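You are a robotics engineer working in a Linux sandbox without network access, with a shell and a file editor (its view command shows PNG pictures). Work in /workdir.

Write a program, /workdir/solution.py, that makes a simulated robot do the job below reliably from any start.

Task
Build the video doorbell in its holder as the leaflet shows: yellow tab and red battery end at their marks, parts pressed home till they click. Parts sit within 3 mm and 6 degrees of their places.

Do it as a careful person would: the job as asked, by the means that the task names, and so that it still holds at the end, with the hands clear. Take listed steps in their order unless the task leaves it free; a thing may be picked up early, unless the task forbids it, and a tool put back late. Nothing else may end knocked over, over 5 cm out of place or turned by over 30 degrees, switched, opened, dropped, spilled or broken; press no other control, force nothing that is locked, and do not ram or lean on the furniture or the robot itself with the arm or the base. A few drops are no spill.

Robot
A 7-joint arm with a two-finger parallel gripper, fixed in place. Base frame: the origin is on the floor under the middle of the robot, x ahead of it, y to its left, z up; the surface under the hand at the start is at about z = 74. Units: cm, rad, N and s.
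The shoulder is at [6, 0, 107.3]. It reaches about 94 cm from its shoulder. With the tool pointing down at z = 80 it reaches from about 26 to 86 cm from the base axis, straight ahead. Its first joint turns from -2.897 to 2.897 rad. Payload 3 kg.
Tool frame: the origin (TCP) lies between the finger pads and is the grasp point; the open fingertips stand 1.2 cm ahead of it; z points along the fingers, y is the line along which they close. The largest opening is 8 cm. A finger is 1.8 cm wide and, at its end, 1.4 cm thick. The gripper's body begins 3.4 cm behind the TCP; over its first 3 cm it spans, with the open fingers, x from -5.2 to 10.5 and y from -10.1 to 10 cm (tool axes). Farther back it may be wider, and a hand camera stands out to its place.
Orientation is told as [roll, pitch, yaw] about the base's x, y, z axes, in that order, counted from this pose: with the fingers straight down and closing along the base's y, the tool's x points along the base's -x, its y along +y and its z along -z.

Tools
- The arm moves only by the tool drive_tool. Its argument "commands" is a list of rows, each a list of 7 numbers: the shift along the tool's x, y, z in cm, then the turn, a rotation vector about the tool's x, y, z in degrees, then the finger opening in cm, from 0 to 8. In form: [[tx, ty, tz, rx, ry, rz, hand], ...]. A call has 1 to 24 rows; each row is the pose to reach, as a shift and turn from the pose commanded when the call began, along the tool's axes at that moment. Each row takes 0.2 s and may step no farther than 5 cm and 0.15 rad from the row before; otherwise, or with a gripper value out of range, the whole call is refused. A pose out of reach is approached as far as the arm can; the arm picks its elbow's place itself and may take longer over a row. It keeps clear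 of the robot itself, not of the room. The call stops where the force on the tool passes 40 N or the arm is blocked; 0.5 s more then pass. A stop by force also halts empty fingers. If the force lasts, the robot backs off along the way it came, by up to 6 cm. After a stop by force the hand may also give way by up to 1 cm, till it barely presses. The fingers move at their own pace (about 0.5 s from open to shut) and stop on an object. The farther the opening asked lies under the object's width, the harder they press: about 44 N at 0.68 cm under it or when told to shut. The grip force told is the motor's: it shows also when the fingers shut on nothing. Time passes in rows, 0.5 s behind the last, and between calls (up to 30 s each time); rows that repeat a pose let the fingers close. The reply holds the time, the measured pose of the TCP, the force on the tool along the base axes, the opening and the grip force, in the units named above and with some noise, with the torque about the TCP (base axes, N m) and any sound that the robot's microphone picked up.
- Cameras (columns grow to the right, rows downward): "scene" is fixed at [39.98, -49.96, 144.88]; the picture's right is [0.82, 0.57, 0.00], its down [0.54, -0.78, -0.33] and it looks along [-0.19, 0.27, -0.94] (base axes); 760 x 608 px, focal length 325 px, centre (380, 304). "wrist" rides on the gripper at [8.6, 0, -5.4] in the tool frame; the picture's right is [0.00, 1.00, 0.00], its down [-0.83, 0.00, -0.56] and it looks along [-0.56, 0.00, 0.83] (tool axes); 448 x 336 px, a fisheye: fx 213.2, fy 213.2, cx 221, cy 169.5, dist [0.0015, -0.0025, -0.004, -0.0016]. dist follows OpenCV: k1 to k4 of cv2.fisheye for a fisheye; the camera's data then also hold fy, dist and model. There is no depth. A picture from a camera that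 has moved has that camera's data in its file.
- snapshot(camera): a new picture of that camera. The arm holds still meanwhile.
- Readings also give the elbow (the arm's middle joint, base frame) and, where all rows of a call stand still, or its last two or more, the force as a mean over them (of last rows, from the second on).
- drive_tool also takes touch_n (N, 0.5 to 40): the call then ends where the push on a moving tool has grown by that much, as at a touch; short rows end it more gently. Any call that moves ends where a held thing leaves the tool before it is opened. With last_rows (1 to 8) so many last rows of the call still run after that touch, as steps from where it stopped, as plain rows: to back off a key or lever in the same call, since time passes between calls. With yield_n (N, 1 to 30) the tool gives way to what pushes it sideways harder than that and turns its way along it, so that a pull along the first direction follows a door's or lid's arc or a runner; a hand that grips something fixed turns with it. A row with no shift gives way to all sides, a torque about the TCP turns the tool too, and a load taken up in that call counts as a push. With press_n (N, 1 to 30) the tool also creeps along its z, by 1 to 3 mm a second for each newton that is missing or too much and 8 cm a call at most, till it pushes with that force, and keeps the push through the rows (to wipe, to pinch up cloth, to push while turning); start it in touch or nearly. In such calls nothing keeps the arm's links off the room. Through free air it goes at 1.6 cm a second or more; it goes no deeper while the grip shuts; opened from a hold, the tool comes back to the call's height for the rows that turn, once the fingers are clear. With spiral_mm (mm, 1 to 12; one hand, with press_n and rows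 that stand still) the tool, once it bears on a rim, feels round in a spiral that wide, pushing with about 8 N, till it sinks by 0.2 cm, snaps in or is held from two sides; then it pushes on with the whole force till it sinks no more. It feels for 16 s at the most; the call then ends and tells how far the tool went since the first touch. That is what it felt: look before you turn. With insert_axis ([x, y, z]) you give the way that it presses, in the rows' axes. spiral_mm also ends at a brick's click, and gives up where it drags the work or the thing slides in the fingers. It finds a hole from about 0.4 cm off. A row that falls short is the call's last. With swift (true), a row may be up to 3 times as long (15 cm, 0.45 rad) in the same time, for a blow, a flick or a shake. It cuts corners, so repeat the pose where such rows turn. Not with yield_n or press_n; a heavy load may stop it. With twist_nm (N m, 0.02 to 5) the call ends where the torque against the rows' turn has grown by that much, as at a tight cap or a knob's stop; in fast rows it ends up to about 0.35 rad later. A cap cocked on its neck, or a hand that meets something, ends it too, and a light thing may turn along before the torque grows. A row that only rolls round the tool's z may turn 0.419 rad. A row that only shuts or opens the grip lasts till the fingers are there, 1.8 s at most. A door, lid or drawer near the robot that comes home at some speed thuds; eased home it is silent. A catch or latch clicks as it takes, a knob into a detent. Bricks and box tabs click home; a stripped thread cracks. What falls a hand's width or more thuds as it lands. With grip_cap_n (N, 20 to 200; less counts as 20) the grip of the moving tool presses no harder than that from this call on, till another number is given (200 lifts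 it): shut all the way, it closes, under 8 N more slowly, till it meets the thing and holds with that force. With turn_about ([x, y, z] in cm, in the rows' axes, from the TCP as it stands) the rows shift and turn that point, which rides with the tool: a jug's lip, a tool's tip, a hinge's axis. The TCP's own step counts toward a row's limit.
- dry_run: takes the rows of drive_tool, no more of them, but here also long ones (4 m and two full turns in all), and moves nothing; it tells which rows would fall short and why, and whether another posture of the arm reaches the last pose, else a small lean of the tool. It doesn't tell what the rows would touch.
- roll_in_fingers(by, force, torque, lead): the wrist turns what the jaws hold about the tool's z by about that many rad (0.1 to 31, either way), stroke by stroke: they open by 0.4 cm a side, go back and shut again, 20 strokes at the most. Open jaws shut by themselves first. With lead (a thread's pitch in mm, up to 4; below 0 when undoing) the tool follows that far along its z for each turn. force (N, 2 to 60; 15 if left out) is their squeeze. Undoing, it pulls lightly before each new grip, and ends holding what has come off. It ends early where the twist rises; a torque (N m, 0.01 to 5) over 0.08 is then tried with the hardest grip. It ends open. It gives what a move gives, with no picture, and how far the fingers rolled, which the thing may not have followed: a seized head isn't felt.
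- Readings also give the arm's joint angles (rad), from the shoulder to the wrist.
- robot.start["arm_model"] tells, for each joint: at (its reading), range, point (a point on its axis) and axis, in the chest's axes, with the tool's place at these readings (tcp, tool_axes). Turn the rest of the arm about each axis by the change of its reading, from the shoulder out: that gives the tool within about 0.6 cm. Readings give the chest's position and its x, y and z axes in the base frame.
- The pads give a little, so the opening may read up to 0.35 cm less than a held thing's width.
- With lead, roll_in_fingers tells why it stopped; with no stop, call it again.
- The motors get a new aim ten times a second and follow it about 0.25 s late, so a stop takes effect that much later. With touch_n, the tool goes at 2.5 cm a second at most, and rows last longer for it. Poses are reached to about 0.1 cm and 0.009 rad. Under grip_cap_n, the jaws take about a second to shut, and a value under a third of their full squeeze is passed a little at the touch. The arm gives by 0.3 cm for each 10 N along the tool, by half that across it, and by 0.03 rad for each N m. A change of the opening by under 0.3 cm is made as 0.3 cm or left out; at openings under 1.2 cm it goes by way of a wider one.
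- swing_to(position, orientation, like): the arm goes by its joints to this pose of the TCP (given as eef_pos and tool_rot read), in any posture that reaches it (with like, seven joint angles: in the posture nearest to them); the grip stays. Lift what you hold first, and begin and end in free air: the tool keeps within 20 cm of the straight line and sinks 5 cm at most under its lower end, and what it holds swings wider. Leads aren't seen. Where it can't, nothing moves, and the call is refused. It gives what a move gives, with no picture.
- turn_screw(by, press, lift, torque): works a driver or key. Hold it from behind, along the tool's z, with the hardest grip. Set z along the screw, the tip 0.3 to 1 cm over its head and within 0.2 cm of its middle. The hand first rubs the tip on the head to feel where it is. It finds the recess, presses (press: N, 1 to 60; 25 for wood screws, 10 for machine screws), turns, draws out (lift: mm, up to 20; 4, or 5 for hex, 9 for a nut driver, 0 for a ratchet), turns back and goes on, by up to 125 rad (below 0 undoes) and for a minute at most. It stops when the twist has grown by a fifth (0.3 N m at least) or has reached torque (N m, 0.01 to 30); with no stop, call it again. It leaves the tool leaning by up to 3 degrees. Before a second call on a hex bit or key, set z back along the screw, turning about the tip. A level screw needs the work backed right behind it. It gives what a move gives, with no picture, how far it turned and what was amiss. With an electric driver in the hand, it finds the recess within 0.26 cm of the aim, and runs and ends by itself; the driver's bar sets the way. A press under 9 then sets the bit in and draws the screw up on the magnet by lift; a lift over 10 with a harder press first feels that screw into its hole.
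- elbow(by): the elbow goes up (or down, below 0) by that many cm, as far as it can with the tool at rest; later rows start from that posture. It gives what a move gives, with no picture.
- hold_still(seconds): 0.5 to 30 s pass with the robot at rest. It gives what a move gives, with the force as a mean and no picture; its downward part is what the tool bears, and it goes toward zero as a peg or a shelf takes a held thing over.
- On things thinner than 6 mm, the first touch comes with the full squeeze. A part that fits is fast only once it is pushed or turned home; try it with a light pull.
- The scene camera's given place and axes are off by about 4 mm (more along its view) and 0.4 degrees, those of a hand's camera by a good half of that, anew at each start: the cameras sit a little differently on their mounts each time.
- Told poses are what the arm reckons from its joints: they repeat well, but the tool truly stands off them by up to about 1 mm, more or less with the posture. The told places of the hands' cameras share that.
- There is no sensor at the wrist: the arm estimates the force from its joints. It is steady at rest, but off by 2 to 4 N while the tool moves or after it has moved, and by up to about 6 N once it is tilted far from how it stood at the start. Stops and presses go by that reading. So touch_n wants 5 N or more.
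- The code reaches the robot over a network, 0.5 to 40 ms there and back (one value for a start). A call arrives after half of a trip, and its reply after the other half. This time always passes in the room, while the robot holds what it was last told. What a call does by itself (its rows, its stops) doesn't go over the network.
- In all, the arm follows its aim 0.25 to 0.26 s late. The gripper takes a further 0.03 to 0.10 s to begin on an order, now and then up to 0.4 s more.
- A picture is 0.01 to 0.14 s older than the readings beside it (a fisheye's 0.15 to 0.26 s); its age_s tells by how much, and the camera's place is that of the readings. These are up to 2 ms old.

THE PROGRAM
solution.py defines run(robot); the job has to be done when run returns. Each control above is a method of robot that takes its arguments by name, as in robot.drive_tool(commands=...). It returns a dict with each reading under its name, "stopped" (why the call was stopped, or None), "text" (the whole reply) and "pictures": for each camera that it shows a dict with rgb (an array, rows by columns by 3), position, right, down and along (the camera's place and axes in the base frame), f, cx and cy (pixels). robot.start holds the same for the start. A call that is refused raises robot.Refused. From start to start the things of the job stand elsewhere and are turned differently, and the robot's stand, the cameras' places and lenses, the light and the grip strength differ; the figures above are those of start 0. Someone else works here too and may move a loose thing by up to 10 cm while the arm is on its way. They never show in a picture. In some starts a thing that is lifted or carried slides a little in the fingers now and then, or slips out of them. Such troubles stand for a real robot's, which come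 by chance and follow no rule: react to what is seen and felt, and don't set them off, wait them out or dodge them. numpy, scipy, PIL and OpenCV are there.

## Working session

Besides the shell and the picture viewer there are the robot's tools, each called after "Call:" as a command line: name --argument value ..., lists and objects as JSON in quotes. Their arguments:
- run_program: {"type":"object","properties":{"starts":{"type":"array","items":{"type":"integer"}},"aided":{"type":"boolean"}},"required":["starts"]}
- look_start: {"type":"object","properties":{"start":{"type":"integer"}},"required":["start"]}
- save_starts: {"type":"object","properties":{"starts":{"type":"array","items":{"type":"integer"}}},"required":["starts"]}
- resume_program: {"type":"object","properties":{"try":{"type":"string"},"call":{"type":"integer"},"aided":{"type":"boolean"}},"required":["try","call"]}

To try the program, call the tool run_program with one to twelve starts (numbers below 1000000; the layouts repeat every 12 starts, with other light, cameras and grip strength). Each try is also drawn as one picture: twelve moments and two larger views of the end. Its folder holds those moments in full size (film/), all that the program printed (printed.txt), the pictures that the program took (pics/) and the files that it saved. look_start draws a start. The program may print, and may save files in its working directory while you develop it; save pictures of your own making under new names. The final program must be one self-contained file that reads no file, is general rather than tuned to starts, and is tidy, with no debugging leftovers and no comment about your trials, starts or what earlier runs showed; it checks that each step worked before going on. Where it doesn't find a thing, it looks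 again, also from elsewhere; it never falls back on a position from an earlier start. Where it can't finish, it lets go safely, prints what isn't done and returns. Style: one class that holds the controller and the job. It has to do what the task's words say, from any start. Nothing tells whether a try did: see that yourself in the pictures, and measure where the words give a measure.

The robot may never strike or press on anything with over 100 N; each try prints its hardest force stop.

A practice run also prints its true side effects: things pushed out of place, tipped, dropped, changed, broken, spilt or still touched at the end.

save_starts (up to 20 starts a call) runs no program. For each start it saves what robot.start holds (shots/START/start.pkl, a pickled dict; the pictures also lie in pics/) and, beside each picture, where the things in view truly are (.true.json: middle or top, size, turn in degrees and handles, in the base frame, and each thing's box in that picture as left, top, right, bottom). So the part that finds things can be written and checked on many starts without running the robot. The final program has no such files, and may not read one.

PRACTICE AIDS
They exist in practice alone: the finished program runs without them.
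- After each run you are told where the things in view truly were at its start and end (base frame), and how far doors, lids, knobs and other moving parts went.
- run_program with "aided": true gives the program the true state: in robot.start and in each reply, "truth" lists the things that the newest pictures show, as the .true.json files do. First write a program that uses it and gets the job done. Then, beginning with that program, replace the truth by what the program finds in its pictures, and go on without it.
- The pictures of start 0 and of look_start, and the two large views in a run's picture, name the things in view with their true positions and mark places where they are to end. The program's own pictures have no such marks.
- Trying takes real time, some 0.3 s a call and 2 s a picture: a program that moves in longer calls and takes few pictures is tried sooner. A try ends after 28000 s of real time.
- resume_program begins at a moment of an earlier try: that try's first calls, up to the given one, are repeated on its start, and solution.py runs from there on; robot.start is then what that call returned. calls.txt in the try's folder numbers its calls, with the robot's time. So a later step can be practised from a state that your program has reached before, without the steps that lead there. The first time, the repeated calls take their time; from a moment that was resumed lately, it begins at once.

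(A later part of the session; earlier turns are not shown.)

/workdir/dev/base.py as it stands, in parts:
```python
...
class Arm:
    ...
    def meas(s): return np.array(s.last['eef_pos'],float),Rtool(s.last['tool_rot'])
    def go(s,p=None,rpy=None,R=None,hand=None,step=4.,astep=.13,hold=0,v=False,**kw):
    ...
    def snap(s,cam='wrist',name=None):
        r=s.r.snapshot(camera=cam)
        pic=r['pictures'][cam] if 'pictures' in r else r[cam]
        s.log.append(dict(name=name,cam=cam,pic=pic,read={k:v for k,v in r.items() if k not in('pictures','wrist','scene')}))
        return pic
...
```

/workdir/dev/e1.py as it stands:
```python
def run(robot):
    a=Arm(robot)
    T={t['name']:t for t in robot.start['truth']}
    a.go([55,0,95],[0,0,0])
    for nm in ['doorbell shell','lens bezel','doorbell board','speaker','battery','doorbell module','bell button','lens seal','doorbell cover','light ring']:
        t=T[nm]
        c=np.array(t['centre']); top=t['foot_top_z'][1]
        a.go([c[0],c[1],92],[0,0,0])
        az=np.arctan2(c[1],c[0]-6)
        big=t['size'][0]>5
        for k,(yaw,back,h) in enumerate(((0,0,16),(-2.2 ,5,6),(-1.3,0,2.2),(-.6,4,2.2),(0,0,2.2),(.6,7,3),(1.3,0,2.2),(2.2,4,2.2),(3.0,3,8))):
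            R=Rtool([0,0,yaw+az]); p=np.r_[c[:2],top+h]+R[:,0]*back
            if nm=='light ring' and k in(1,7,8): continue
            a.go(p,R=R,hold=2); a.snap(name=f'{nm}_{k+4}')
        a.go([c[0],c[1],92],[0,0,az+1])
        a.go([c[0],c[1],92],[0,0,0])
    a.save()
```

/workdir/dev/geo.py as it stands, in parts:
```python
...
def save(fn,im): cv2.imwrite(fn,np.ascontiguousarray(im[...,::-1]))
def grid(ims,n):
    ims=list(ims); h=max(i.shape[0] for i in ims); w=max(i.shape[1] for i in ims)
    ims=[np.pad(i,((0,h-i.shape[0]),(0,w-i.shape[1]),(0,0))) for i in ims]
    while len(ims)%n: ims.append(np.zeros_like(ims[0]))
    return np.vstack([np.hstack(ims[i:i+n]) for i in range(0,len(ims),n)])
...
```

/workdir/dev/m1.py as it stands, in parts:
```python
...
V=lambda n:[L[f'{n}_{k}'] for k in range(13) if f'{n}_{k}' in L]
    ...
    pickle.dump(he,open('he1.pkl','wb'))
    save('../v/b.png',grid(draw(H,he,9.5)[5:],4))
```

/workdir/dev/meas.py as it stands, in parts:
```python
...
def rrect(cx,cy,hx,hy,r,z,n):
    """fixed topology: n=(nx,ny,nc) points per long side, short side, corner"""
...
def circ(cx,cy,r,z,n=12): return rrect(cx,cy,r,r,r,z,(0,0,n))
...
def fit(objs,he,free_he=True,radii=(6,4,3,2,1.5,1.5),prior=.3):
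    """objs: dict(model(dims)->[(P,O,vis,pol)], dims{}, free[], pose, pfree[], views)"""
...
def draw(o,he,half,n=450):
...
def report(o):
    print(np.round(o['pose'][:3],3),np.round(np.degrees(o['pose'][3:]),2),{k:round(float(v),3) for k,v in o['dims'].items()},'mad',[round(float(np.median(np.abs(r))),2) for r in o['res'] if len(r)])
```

View /workdir/v/b.png

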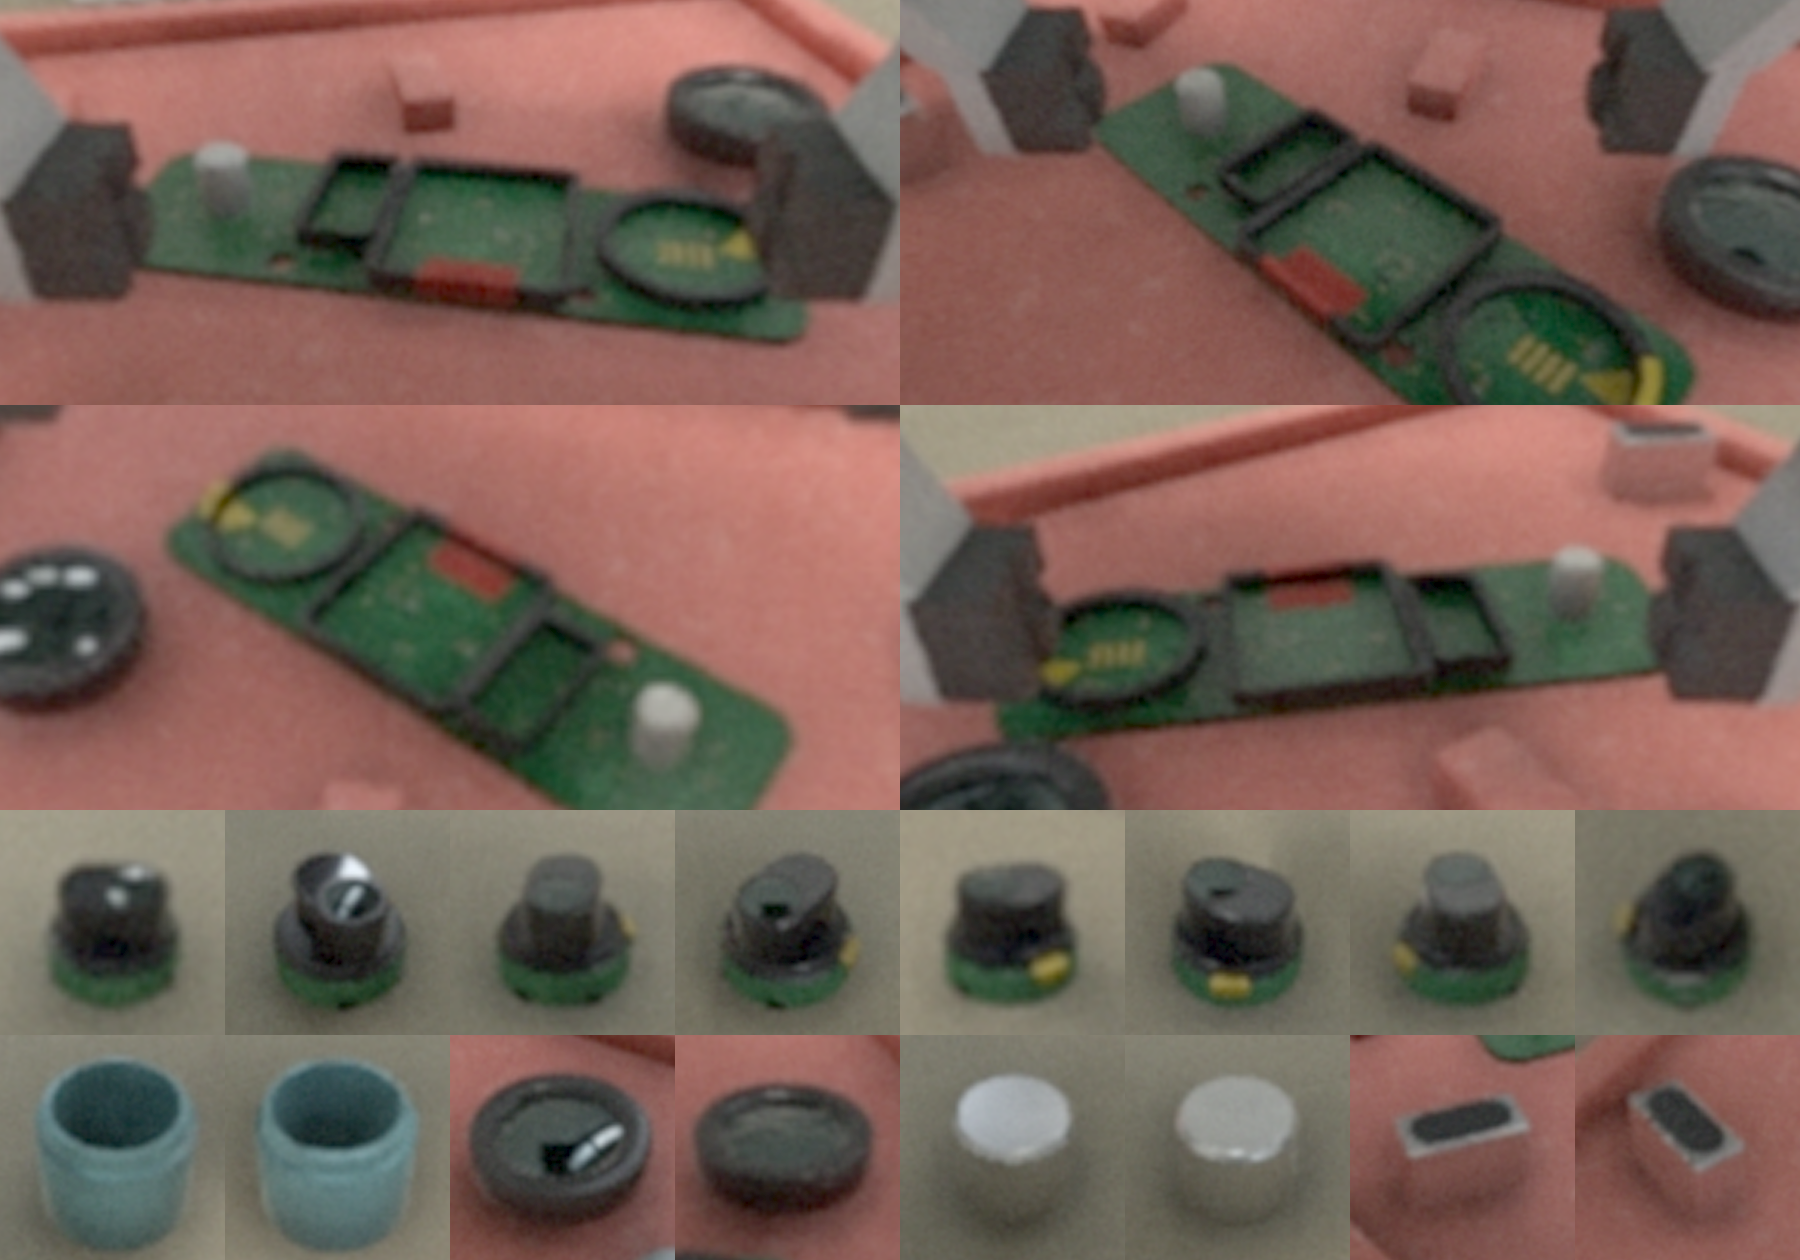

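```bash
cd /workdir/dev; cat > m2.py <<'EOF'
from m1 import *
he=pickle.load(open('he1.pkl','rb'))
T={t['name']:t for t in json.load(open('../shots/1/pics/000_scene.true.json'))['things']}
def mk(n,model,dims,pfree=(0,1),views=None,**k):
    t=T[n]; return dict(model=model,dims=dims,free=list(dims),pose=[*t['centre'][:2],t['foot_top_z'][0]-.04,np.radians(t['yaw']),0,0],pfree=list(pfree),views=views or V(n),all=n!='doorbell board',**k)
G=(-1,2,-1);D=(1,1,1);W=(-1,-1,-1)
def board(d):
    return [(*rrect(0,0,d['x'],d['y'],d['r'],d['z'],(40,8,3)),-1,(1,0,0)),(*rrect(0,0,d['x'],d['y'],d['r'],0,(40,8,3)),1,(1,0,0)),
      (*circ(d['mx'],0,d['mo'],d['mz']),-1,G),(*circ(d['mx'],0,d['mi'],d['mz']),1,(1,-2,1)),(*circ(d['mx'],0,d['mo'],d['z']),1,G),(*circ(d['mx'],0,d['mi'],d['z']),-1,(1,-2,1)),
      (*rrect(d['bx'],d['by'],d['bw'],d['bh'],0,d['bz'],(10,10,0)),1,(1,-2,1)),(*rrect(d['bx'],d['by'],d['bw'],d['bh'],0,d['z'],(10,10,0)),-1,(1,-2,1)),
      (*rrect(d['sx'],d['sy'],d['sw'],d['sh'],0,d['sz'],(5,10,0)),1,(1,-2,1)),(*rrect(d['sx'],d['sy'],d['sw'],d['sh'],0,d['z'],(5,10,0)),-1,(1,-2,1)),
      (*circ(d['px'],0,d['pr'],d['pz'],5),-1,W),(*circ(d['px'],0,d['pr'],d['z'],5),1,W),(*circ(d['h1'],d['hy'],d['hr'],d['z'],3),1,(-1,0,0)),(*circ(d['h2'],d['hy'],d['hr'],d['z'],3),1,(-1,0,0))]
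O=[mk('doorbell board',board,dict(x=6.1,y=1.85,r=.6,z=.16,mx=-4.2,mo=1.6,mi=1.4,mz=.45,bx=-.6,by=0,bw=1.55,bh=1.7,bz=.5,sx=1.95,sy=-.3,sw=.62,sh=1.22,sz=.5,px=4.2,pr=.5,pz=1.4,h1=-2.5,h2=2.7,hy=1.4,hr=.25),(0,1,3),up=.3)]
def tube(d): return [(*circ(0,0,d['ro'],d['h']),-1,D),(*circ(0,0,d['ro'],0),1,D),(*circ(0,0,d['ri'],d['h']),1,W),(*circ(0,0,d['ri'],0),-1,W)]
O+=[mk('lens seal',tube,dict(ro=1.6,ri=1.4,h=1.7))]
def ring(d): return [(*circ(0,0,d['rt'],d['h']),-1,(2,-1,-1)),(*circ(0,0,d['ro'],0),1,(2,-1,-1)),(*circ(0,0,d['ri'],d['h']),-1,D),(*circ(0,0,d['ri'],d['h']),1,D),(*circ(0,0,d['rm'],d['hm']),1,W)]
O+=[mk('light ring',ring,dict(ro=1.35,rt=1.35,ri=1.15,h=2.4,rm=1.45,hm=1.9))]
def bez(d): return [(*circ(0,0,d['rt'],d['h']),-1,(1,0,0)),(*circ(0,0,d['ro'],d['z']),1,(1,0,0))]
O+=[mk('lens bezel',bez,dict(ro=1.7,rt=1.7,h=1.1,z=0.))]
O+=[mk('bell button',lambda d:[(*circ(0,0,d['r'],d['h']),0,W)],dict(r=1.1,h=1.9))]
O+=[mk('speaker',lambda d:[(*rrect(0,0,d['x'],d['y'],0,d['h'],(5,12,0)),0,(0,-1,-1)),(*rrect(0,0,d['a'],d['b'],d['a'],d['h'],(0,8,3)),0,D)],dict(x=.55,y=1.15,h=1.6,a=.38,b=.95),(0,1,3))]
def bat(d): return [(*rrect(0,0,d['x'],d['y'],0,d['h'],(12,12,0)),-1,None),(*rrect(0,0,d['x'],d['y'],0,0,(12,12,0)),1,None),(np.c_[np.linspace(-1.3,1.3,10),np.full(10,d['s']),np.full(10,d['h'])],np.tile([0,1.,0],(10,1)),0,(1,0,-1))]
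O+=[mk('battery',bat,dict(x=1.45,y=1.6,h=1.7,s=.9),(0,1,3))]
def mod(d): return [(*circ(0,0,d['r'],0.05),1,(1,0,1)),(*circ(0,0,d['r'],d['g']),1,G),(*rrect(d['cx'],d['cy'],d['x'],d['y'],d['x'],d['h'],(0,4,5)),-1,D)]
O+=[mk('doorbell module',mod,dict(r=1.2,g=.45,cx=0,cy=0,x=.62,y=1.05,h=2.),(0,1))]
ims=[]
for o in O:
    fit([o],he,False,radii=(4,3,2,2,1.5,1.5)); report(o)
    if o is not O[0]: d=draw(o,he,2.2,225); ims+=[d[0],d[min(8,len(d)-1)]]
d=draw(O[0],he,7,600)
save('../v/b.png',np.vstack([grid([d[0],d[9],d[12]],3),grid(ims,8)]))
EOF
python3 m2.py
```

```text
[60.967 21.868 74.76 ] [67.66  0.    0.  ] {'x': 6.034, 'y': 1.849, 'r': 0.702, 'z': 0.197, 'mx': -4.196, 'mo': 1.539, 'mi': 1.381, 'mz': 0.634, 'bx': -0.601, 'by': -0.02, 'bw': 1.583, 'bh': 1.761, 'bz': 0.678, 'sx': 1.86, 'sy': -0.335, 'sw': 0.626, 'sh': 1.322, 'sz': 0.792, 'px': 4.181, 'pr': 0.461, 'pz': 1.273, 'h1': -2.585, 'h2': 2.701, 'hy': 1.346, 'hr': 0.307} mad [0.23, 0.35, 0.32, 0.42, 0.49, 0.34, 0.45, 0.18, 0.44, 0.45, 0.38, 0.12, 0.44]
[ 57.69  -30.568  74.76 ] [38.  0.  0.] {'ro': 1.535, 'ri': 1.521, 'h': 1.538} mad [0.7, 0.56, 0.4, 0.39, 0.46, 0.25, 0.53, 0.2, 0.62, 0.49, 0.7, 0.25, 0.29]
[ 75.65  -21.454  73.96 ] [-11.   0.   0.] {'ro': 1.384, 'rt': 1.26, 'ri': 1.079, 'h': 2.407, 'rm': 1.482, 'hm': 1.999} mad [0.54, 0.3, 0.22, 0.32, 0.44, 0.29, 0.3, 0.34, 0.33, 0.38]
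[63.022 14.951 74.76 ] [-104.    0.    0.] {'ro': 1.547, 'rt': 1.645, 'h': 0.982, 'z': 0.176} mad [0.17, 0.17, 0.31, 0.29, 0.2, 0.21, 0.3, 0.25, 0.22, 0.34, 0.25, 0.51, 0.42]
[39.508 -6.269 73.96 ] [95.  0.  0.] {'r': 1.071, 'h': 1.763} mad [0.86, 0.34, 0.29, 0.19, 0.3, 0.42, 0.51, 0.43, 0.37, 0.37, 0.52, 0.52, 0.57]
[59.675 31.239 74.76 ] [-25.09   0.     0.  ] {'x': 0.594, 'y': 1.157, 'h': 1.555, 'a': 0.371, 'b': 0.896} mad [0.73, 0.41, 0.24, 0.41, 0.3, 1.03, 0.25, 0.3, 0.35, 0.48, 0.21, 0.28, 0.37]
[42.198 27.6   73.96 ] [-133.63    0.      0.  ] {'x': 1.395, 'y': 1.539, 'h': 1.601, 's': 0.745} mad [0.53, 0.3, 0.2, 0.28, 0.39, 0.29, 0.34, 0.19, 0.35, 0.18, 0.29, 0.19, 0.33]
[48.287 -0.684 73.96 ] [48.  0.  0.] {'r': 1.255, 'g': 0.878, 'cx': 0.026, 'cy': 0.003, 'x': 0.631, 'y': 0.999, 'h': 1.926} mad [1.61, 0.29, 0.33, 0.37, 0.82, 0.24, 0.29, 0.17, 0.34, 0.2, 0.14, 0.36, 0.25]
```

View /workdir/v/b.png

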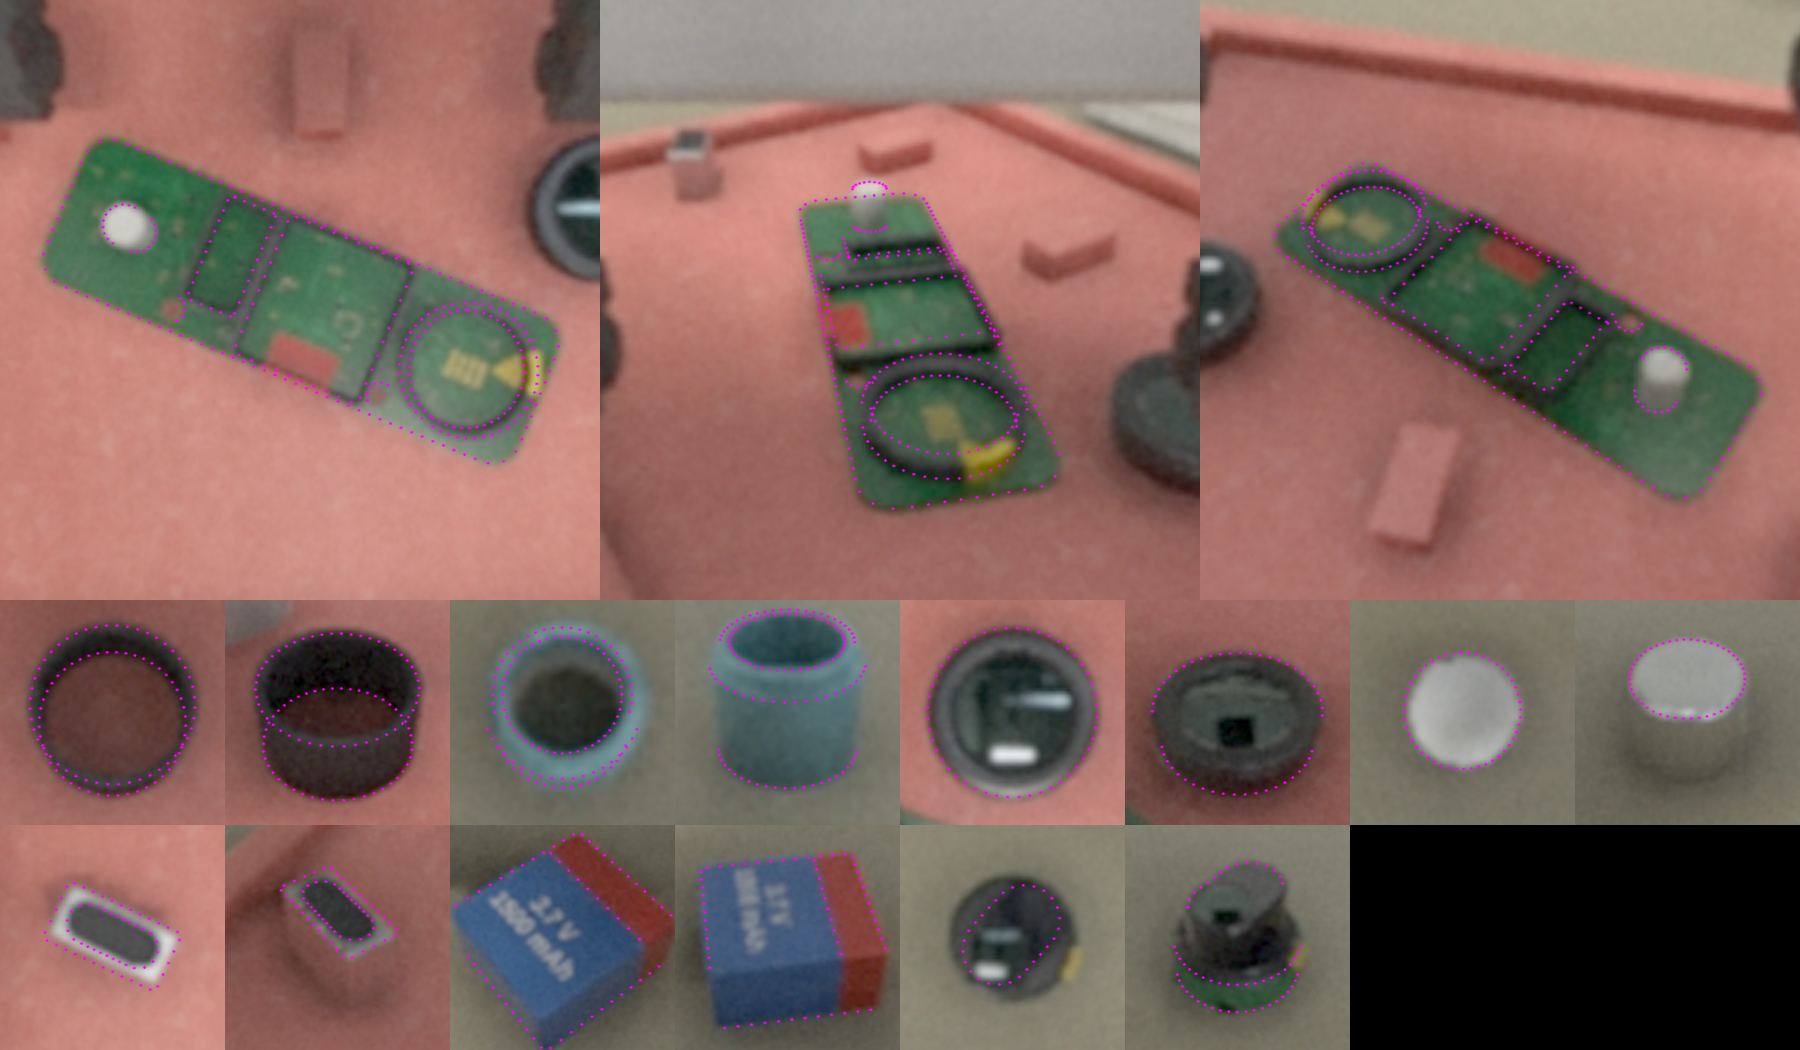

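```bash
cd /workdir; cat > dev/e2.py <<'EOF'
def wrap(a): return (a+np.pi)%(2*np.pi)-np.pi
def run(robot):
    a=Arm(robot)
    T={t['name']:t for t in robot.start['truth']}
    S=np.array([60.8,-2.0,74]); sy=-np.pi/2
    ex=np.array([np.cos(sy),np.sin(sy),0]); ey=np.array([-ex[1],ex[0],0])
    def tr(n):
        for t in a.last.get('truth',[]):
            if t['name']==n:
                d=np.array(t['centre'])-S
                return f"{n}: {d@ex:.2f} {d@ey:.2f} z{np.round(np.array(t['foot_top_z'])-74,2)} yaw {t['yaw']} tilt {t['tilt']}"
    def say(tag,n):
        l=a.last; ex_={k:v for k,v in l.items() if k not in ('text','time','eef_pos','tool_rot','force','wrist_torque','opening','grasp_force','joint angles','elbow',"joints allow a turn about the tool's z of",'chest position','chest axes','truth','pictures') and v}
        print(tag,np.round(np.array(l['eef_pos'])-S,2),'cmd',round(a.p[2]-74,2),l['force'],l['opening'],l['grasp_force'],ex_,tr(n))
    # name, seat xy, grip dir in part frame (None round), tip height over foot, grip x, open, seat guess
    jobs=[('doorbell board',(0,0),np.pi/2,.25,-.6,5.2,1.5),('doorbell module',(-4.2,0),0,1.1,0,3.5,1.7),('battery',(-.6,0),np.pi/2,.7,0,4.5,1.7),
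      ('speaker',(1.86,-.33),np.pi/2,.8,.2,3.6,1.7),('bell button',(4.2,0),None,.8,0,3.6,2.2),('light ring',(4.2,0),None,1.2,0,4.2,1.7),('lens seal',(-4.2,0),None,.7,0,4.4,2.1),
      ('doorbell cover',(0,0),np.pi/2,1.0,0,6.5,1.7),('lens bezel',(-4.2,0),None,.45,0,4.6,3.8)]
    for n,seat,gd,tip,gx,op,zs in jobs:
        t=T[n]; c=np.array(t['centre']); py=np.radians(t['yaw']); foot=t['foot_top_z'][0]
        if gd is None: yaw=0; y2=np.pi/2
        else:
            yaw=py+gd-np.pi/2; y2=sy+gd-np.pi/2
            if abs(wrap(yaw))>np.pi/2+.2: yaw+=np.pi; y2+=np.pi
            yaw=wrap(yaw); y2=(y2+2)%(2*np.pi)-2
        p=np.r_[c[:2]+gx*np.array([np.cos(py),np.sin(py)]),foot+tip+1.2]
        a.go([p[0],p[1],84],[0,0,yaw],hand=op); a.snap(name=n+'_pre')
        a.go(p,step=2,touch_n=8,hold=1); say('down',n)
        a.go(hand=0,grip_cap_n=30,hold=5); say('grip',n)
        a.go(a.p+[0,0,8],step=2); say('lift',n); a.snap(name=n+'_held')
        q=S+ex*(seat[0]+gx)+ey*seat[1]+[0,0,zs+tip+1.2]
        a.go([a.p[0],a.p[1],85],[0,0,(yaw+y2)/2])
        a.go([q[0],q[1],85],[0,0,y2]); 
        a.go(q+[0,0,2.5 if n!='lens bezel' else 1.2],step=2,hold=2); a.snap(name=n+'_over'); say('over',n)
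        a.go(q+[0,0,-.6],step=.3,touch_n=6); say('touch',n)
        for k in range(5):
            a.go(a.p+[0,0,-.2],hold=2); say('push',n)
            if a.last['force'][2]>25 or a.last['stopped']: break
        a.snap(name=n+'_in')
        a.go(a.meas()[0]+[0,0,.05]); a.go(hand=a.last['opening']+.8,hold=3); say('open',n)
        a.go(a.p+[0,0,6],step=2); say('up',n)
        if n=='doorbell board':
            a.go(S+ex*-.6+[0,0,5],hand=0,hold=3)
            a.go(S+ex*-.6+[0,0,2],step=.3,touch_n=6); say('touch',n)
            for k in range(6):
                a.go(a.p+[0,0,-.2],hold=2); say('push',n)
                if a.last['force'][2]>25 or a.last['stopped']: break
            a.go(a.p+[0,0,6],step=2); say('up',n)
        a.go(S+[4,0,8],[0,0,0],hand=8,hold=1); a.snap(name=n+'_after')
    a.save()
EOF
cat dev/base.py dev/e2.py > solution.py
```

```text
(no output)
```

Call:
run_program --starts '[1]' --aided true

```text
start 1: the program ran to its end; ended at 249 s after 207 calls; force stops 0; side effects: none; picture: runs/007_start1/film.png
truly, at the start (base frame, cm): doorbell board middle [61.0, 21.8, 75.5], turned 67.0 degrees; speaker middle [59.7, 31.2, 75.6], turned -26.0 degrees; light ring middle [75.7, -21.5, 75.2], turned -11.0 degrees; lens seal middle [57.7, -30.6, 75.6], turned 38.0 degrees; doorbell module middle [48.3, -0.7, 75.0], turned 48.0 degrees; battery middle [42.2, 27.6, 74.8], turned -134.0 degrees; bell button middle [39.5, -6.3, 74.9], turned 95.0 degrees; doorbell cover middle [64.4, -25.3, 76.0], turned -93.0 degrees; lens bezel middle [63.0, 14.9, 75.3], turned -104.0 degrees; kit tray middle [60.8, -26.5, 74.8], turned -90.0 degrees; doorbell shell middle [60.8, -2.0, 75.4], turned -90.0 degrees
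truly, at the end (base frame, cm): doorbell board middle [60.9, -2.0, 76.2], turned -89.0 degrees; light ring middle [75.7, -21.5, 75.2], turned -11.0 degrees; lens seal middle [57.7, -30.6, 75.6], turned 38.0 degrees; doorbell module middle [60.8, 2.2, 76.7], turned -91.0 degrees; bell button middle [39.5, -6.3, 74.9], turned 95.0 degrees; doorbell cover middle [64.4, -25.3, 76.0], turned -93.0 degrees; lens bezel middle [63.0, 14.9, 75.3], turned -104.0 degrees; doorbell shell middle [60.8, -2.0, 75.4], turned -90.0 degrees; leaflet middle [85.7, 9.5, 87.3], turned -88.0 degrees; kit tray middle [62.0, 22.3, 74.8], turned -89.0 degrees; kit tray middle [60.8, -26.5, 74.8], turned -90.0 degrees
on the tool changed by as much as was asked; the commanded pose now lies on the row's line, as far along as the tool got
touch [-0.02  4.17  5.08] cmd 5.08 [-0.3, 2.3, 1.2] 0.0 18.4 {'stopped': "stopped in row 6: the force on the tool changed by as much as was asked; the commanded pose now lies on the row's line, as far along as the tool got", 'stopped in row 6': "the force on the tool changed by as much as was asked; the commanded pose now lies on the row's line, as far along as the tool got"} lens bezel: -16.90 2.20 z[0.8 1.9] yaw -104.0 tilt 0
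push [-0.01  4.18  5.07] cmd 4.88 [-0.7, 2.2, 5.1] 0.0 18.8 {'mean force': [-0.86, 2.08, 5.11]} lens bezel: -16.90 2.20 z[0.8 1.9] yaw -104.0 tilt 0
push [0.03 4.2  5.06] cmd 4.68 [-1.3, 1.9, 9.5] 0.0 18.5 {'mean force': [-1.64, 1.81, 9.68]} lens bezel: -16.90 2.20 z[0.8 1.9] yaw -104.0 tilt 0
OFF [60.78  2.17 78.48] time: 239.1
eef_pos: [60.83, 2.21, 79.04]
tool_rot: [-0.002, 0.0, 1.569]
force: [-0.6, 1.5, 13.8]
mean force: [-0.67, 1.44, 13.92]
wrist_torque: [-0.33, -0.06, 0.14]
opening: 0.0
grasp_force: 18.7
joint angles: [-1.215, 1.419, 1.335, 2.087, -1.553, 1.292, -0.717]
elbow: [24.51, -26.79, 110.22]
joints allow a turn about the tool's z of: [2.793, -2.793]
chest position: [-0.02, 0.01, 107.29]
chest axes: [[1.0, 0.0, 0.0003], [0.0, 1.0, 0.0], [-0.0003, 0.0, 1.0]]
push [0.03 4.21 5.04] cmd 5.04 [-0.6, 1.5, 13.8] 0.0 18.7 {'mean force': [-0.67, 1.44, 13.92]} lens bezel: -16.90 2.20 z[0.8 1.9] yaw -104.0 tilt 0
push [0.02 4.22 4.94] cmd 4.84 [-3.3, 0.0, 16.8] 0.0 19.1 {'mean force': [-3.09, -0.05, 17.01], 'heard': 'snap'} lens bezel: -16.90 2.20 z[0.8 1.9] yaw -104.0 tilt 0
push [0.03 4.23 4.93] cmd 4.64 [-1.8, -0.1, 21.3] 0.0 18.2 {'mean force': [-1.96, -0.2, 21.37]} lens bezel: -16.90 2.20 z[0.8 1.9] yaw -104.0 tilt 0
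open [0.03 4.23 4.97] cmd 4.98 [-0.7, 0.7, 1.6] 0.8 0.1 {'mean force': [-0.72, 0.64, 1.85]} lens bezel: -16.90 2.20 z[0.8 1.9] yaw -104.0 tilt 0
OFF [60.83  2.23 84.98] time: 245.3
eef_pos: [60.74, 2.25, 84.36]
tool_rot: [-0.002, 0.0, 1.569]
force: [0.0, 0.9, -0.4]
wrist_torque: [-0.2, -0.05, -0.16]
opening: 0.8
grasp_force: 0.1
joint angles: [-1.246, 1.361, 1.431, 2.115, -1.461, 1.346, -0.726]
elbow: [23.71, -26.9, 112.72]
joints allow a turn about the tool's z of: [2.793, -2.793]
chest position: [0.01, 0.01, 107.29]
chest axes: [[1.0, 0.0, 0.0], [0.0, 1.0, 0.0], [0.0, 0.0, 1.0]]
up [-0.06  4.25 10.36] cmd 10.36 [0.0, 0.9, -0.4] 0.8 0.1 {} lens bezel: -16.90 2.20 z[0.8 1.9] yaw -104.0 tilt 0
```

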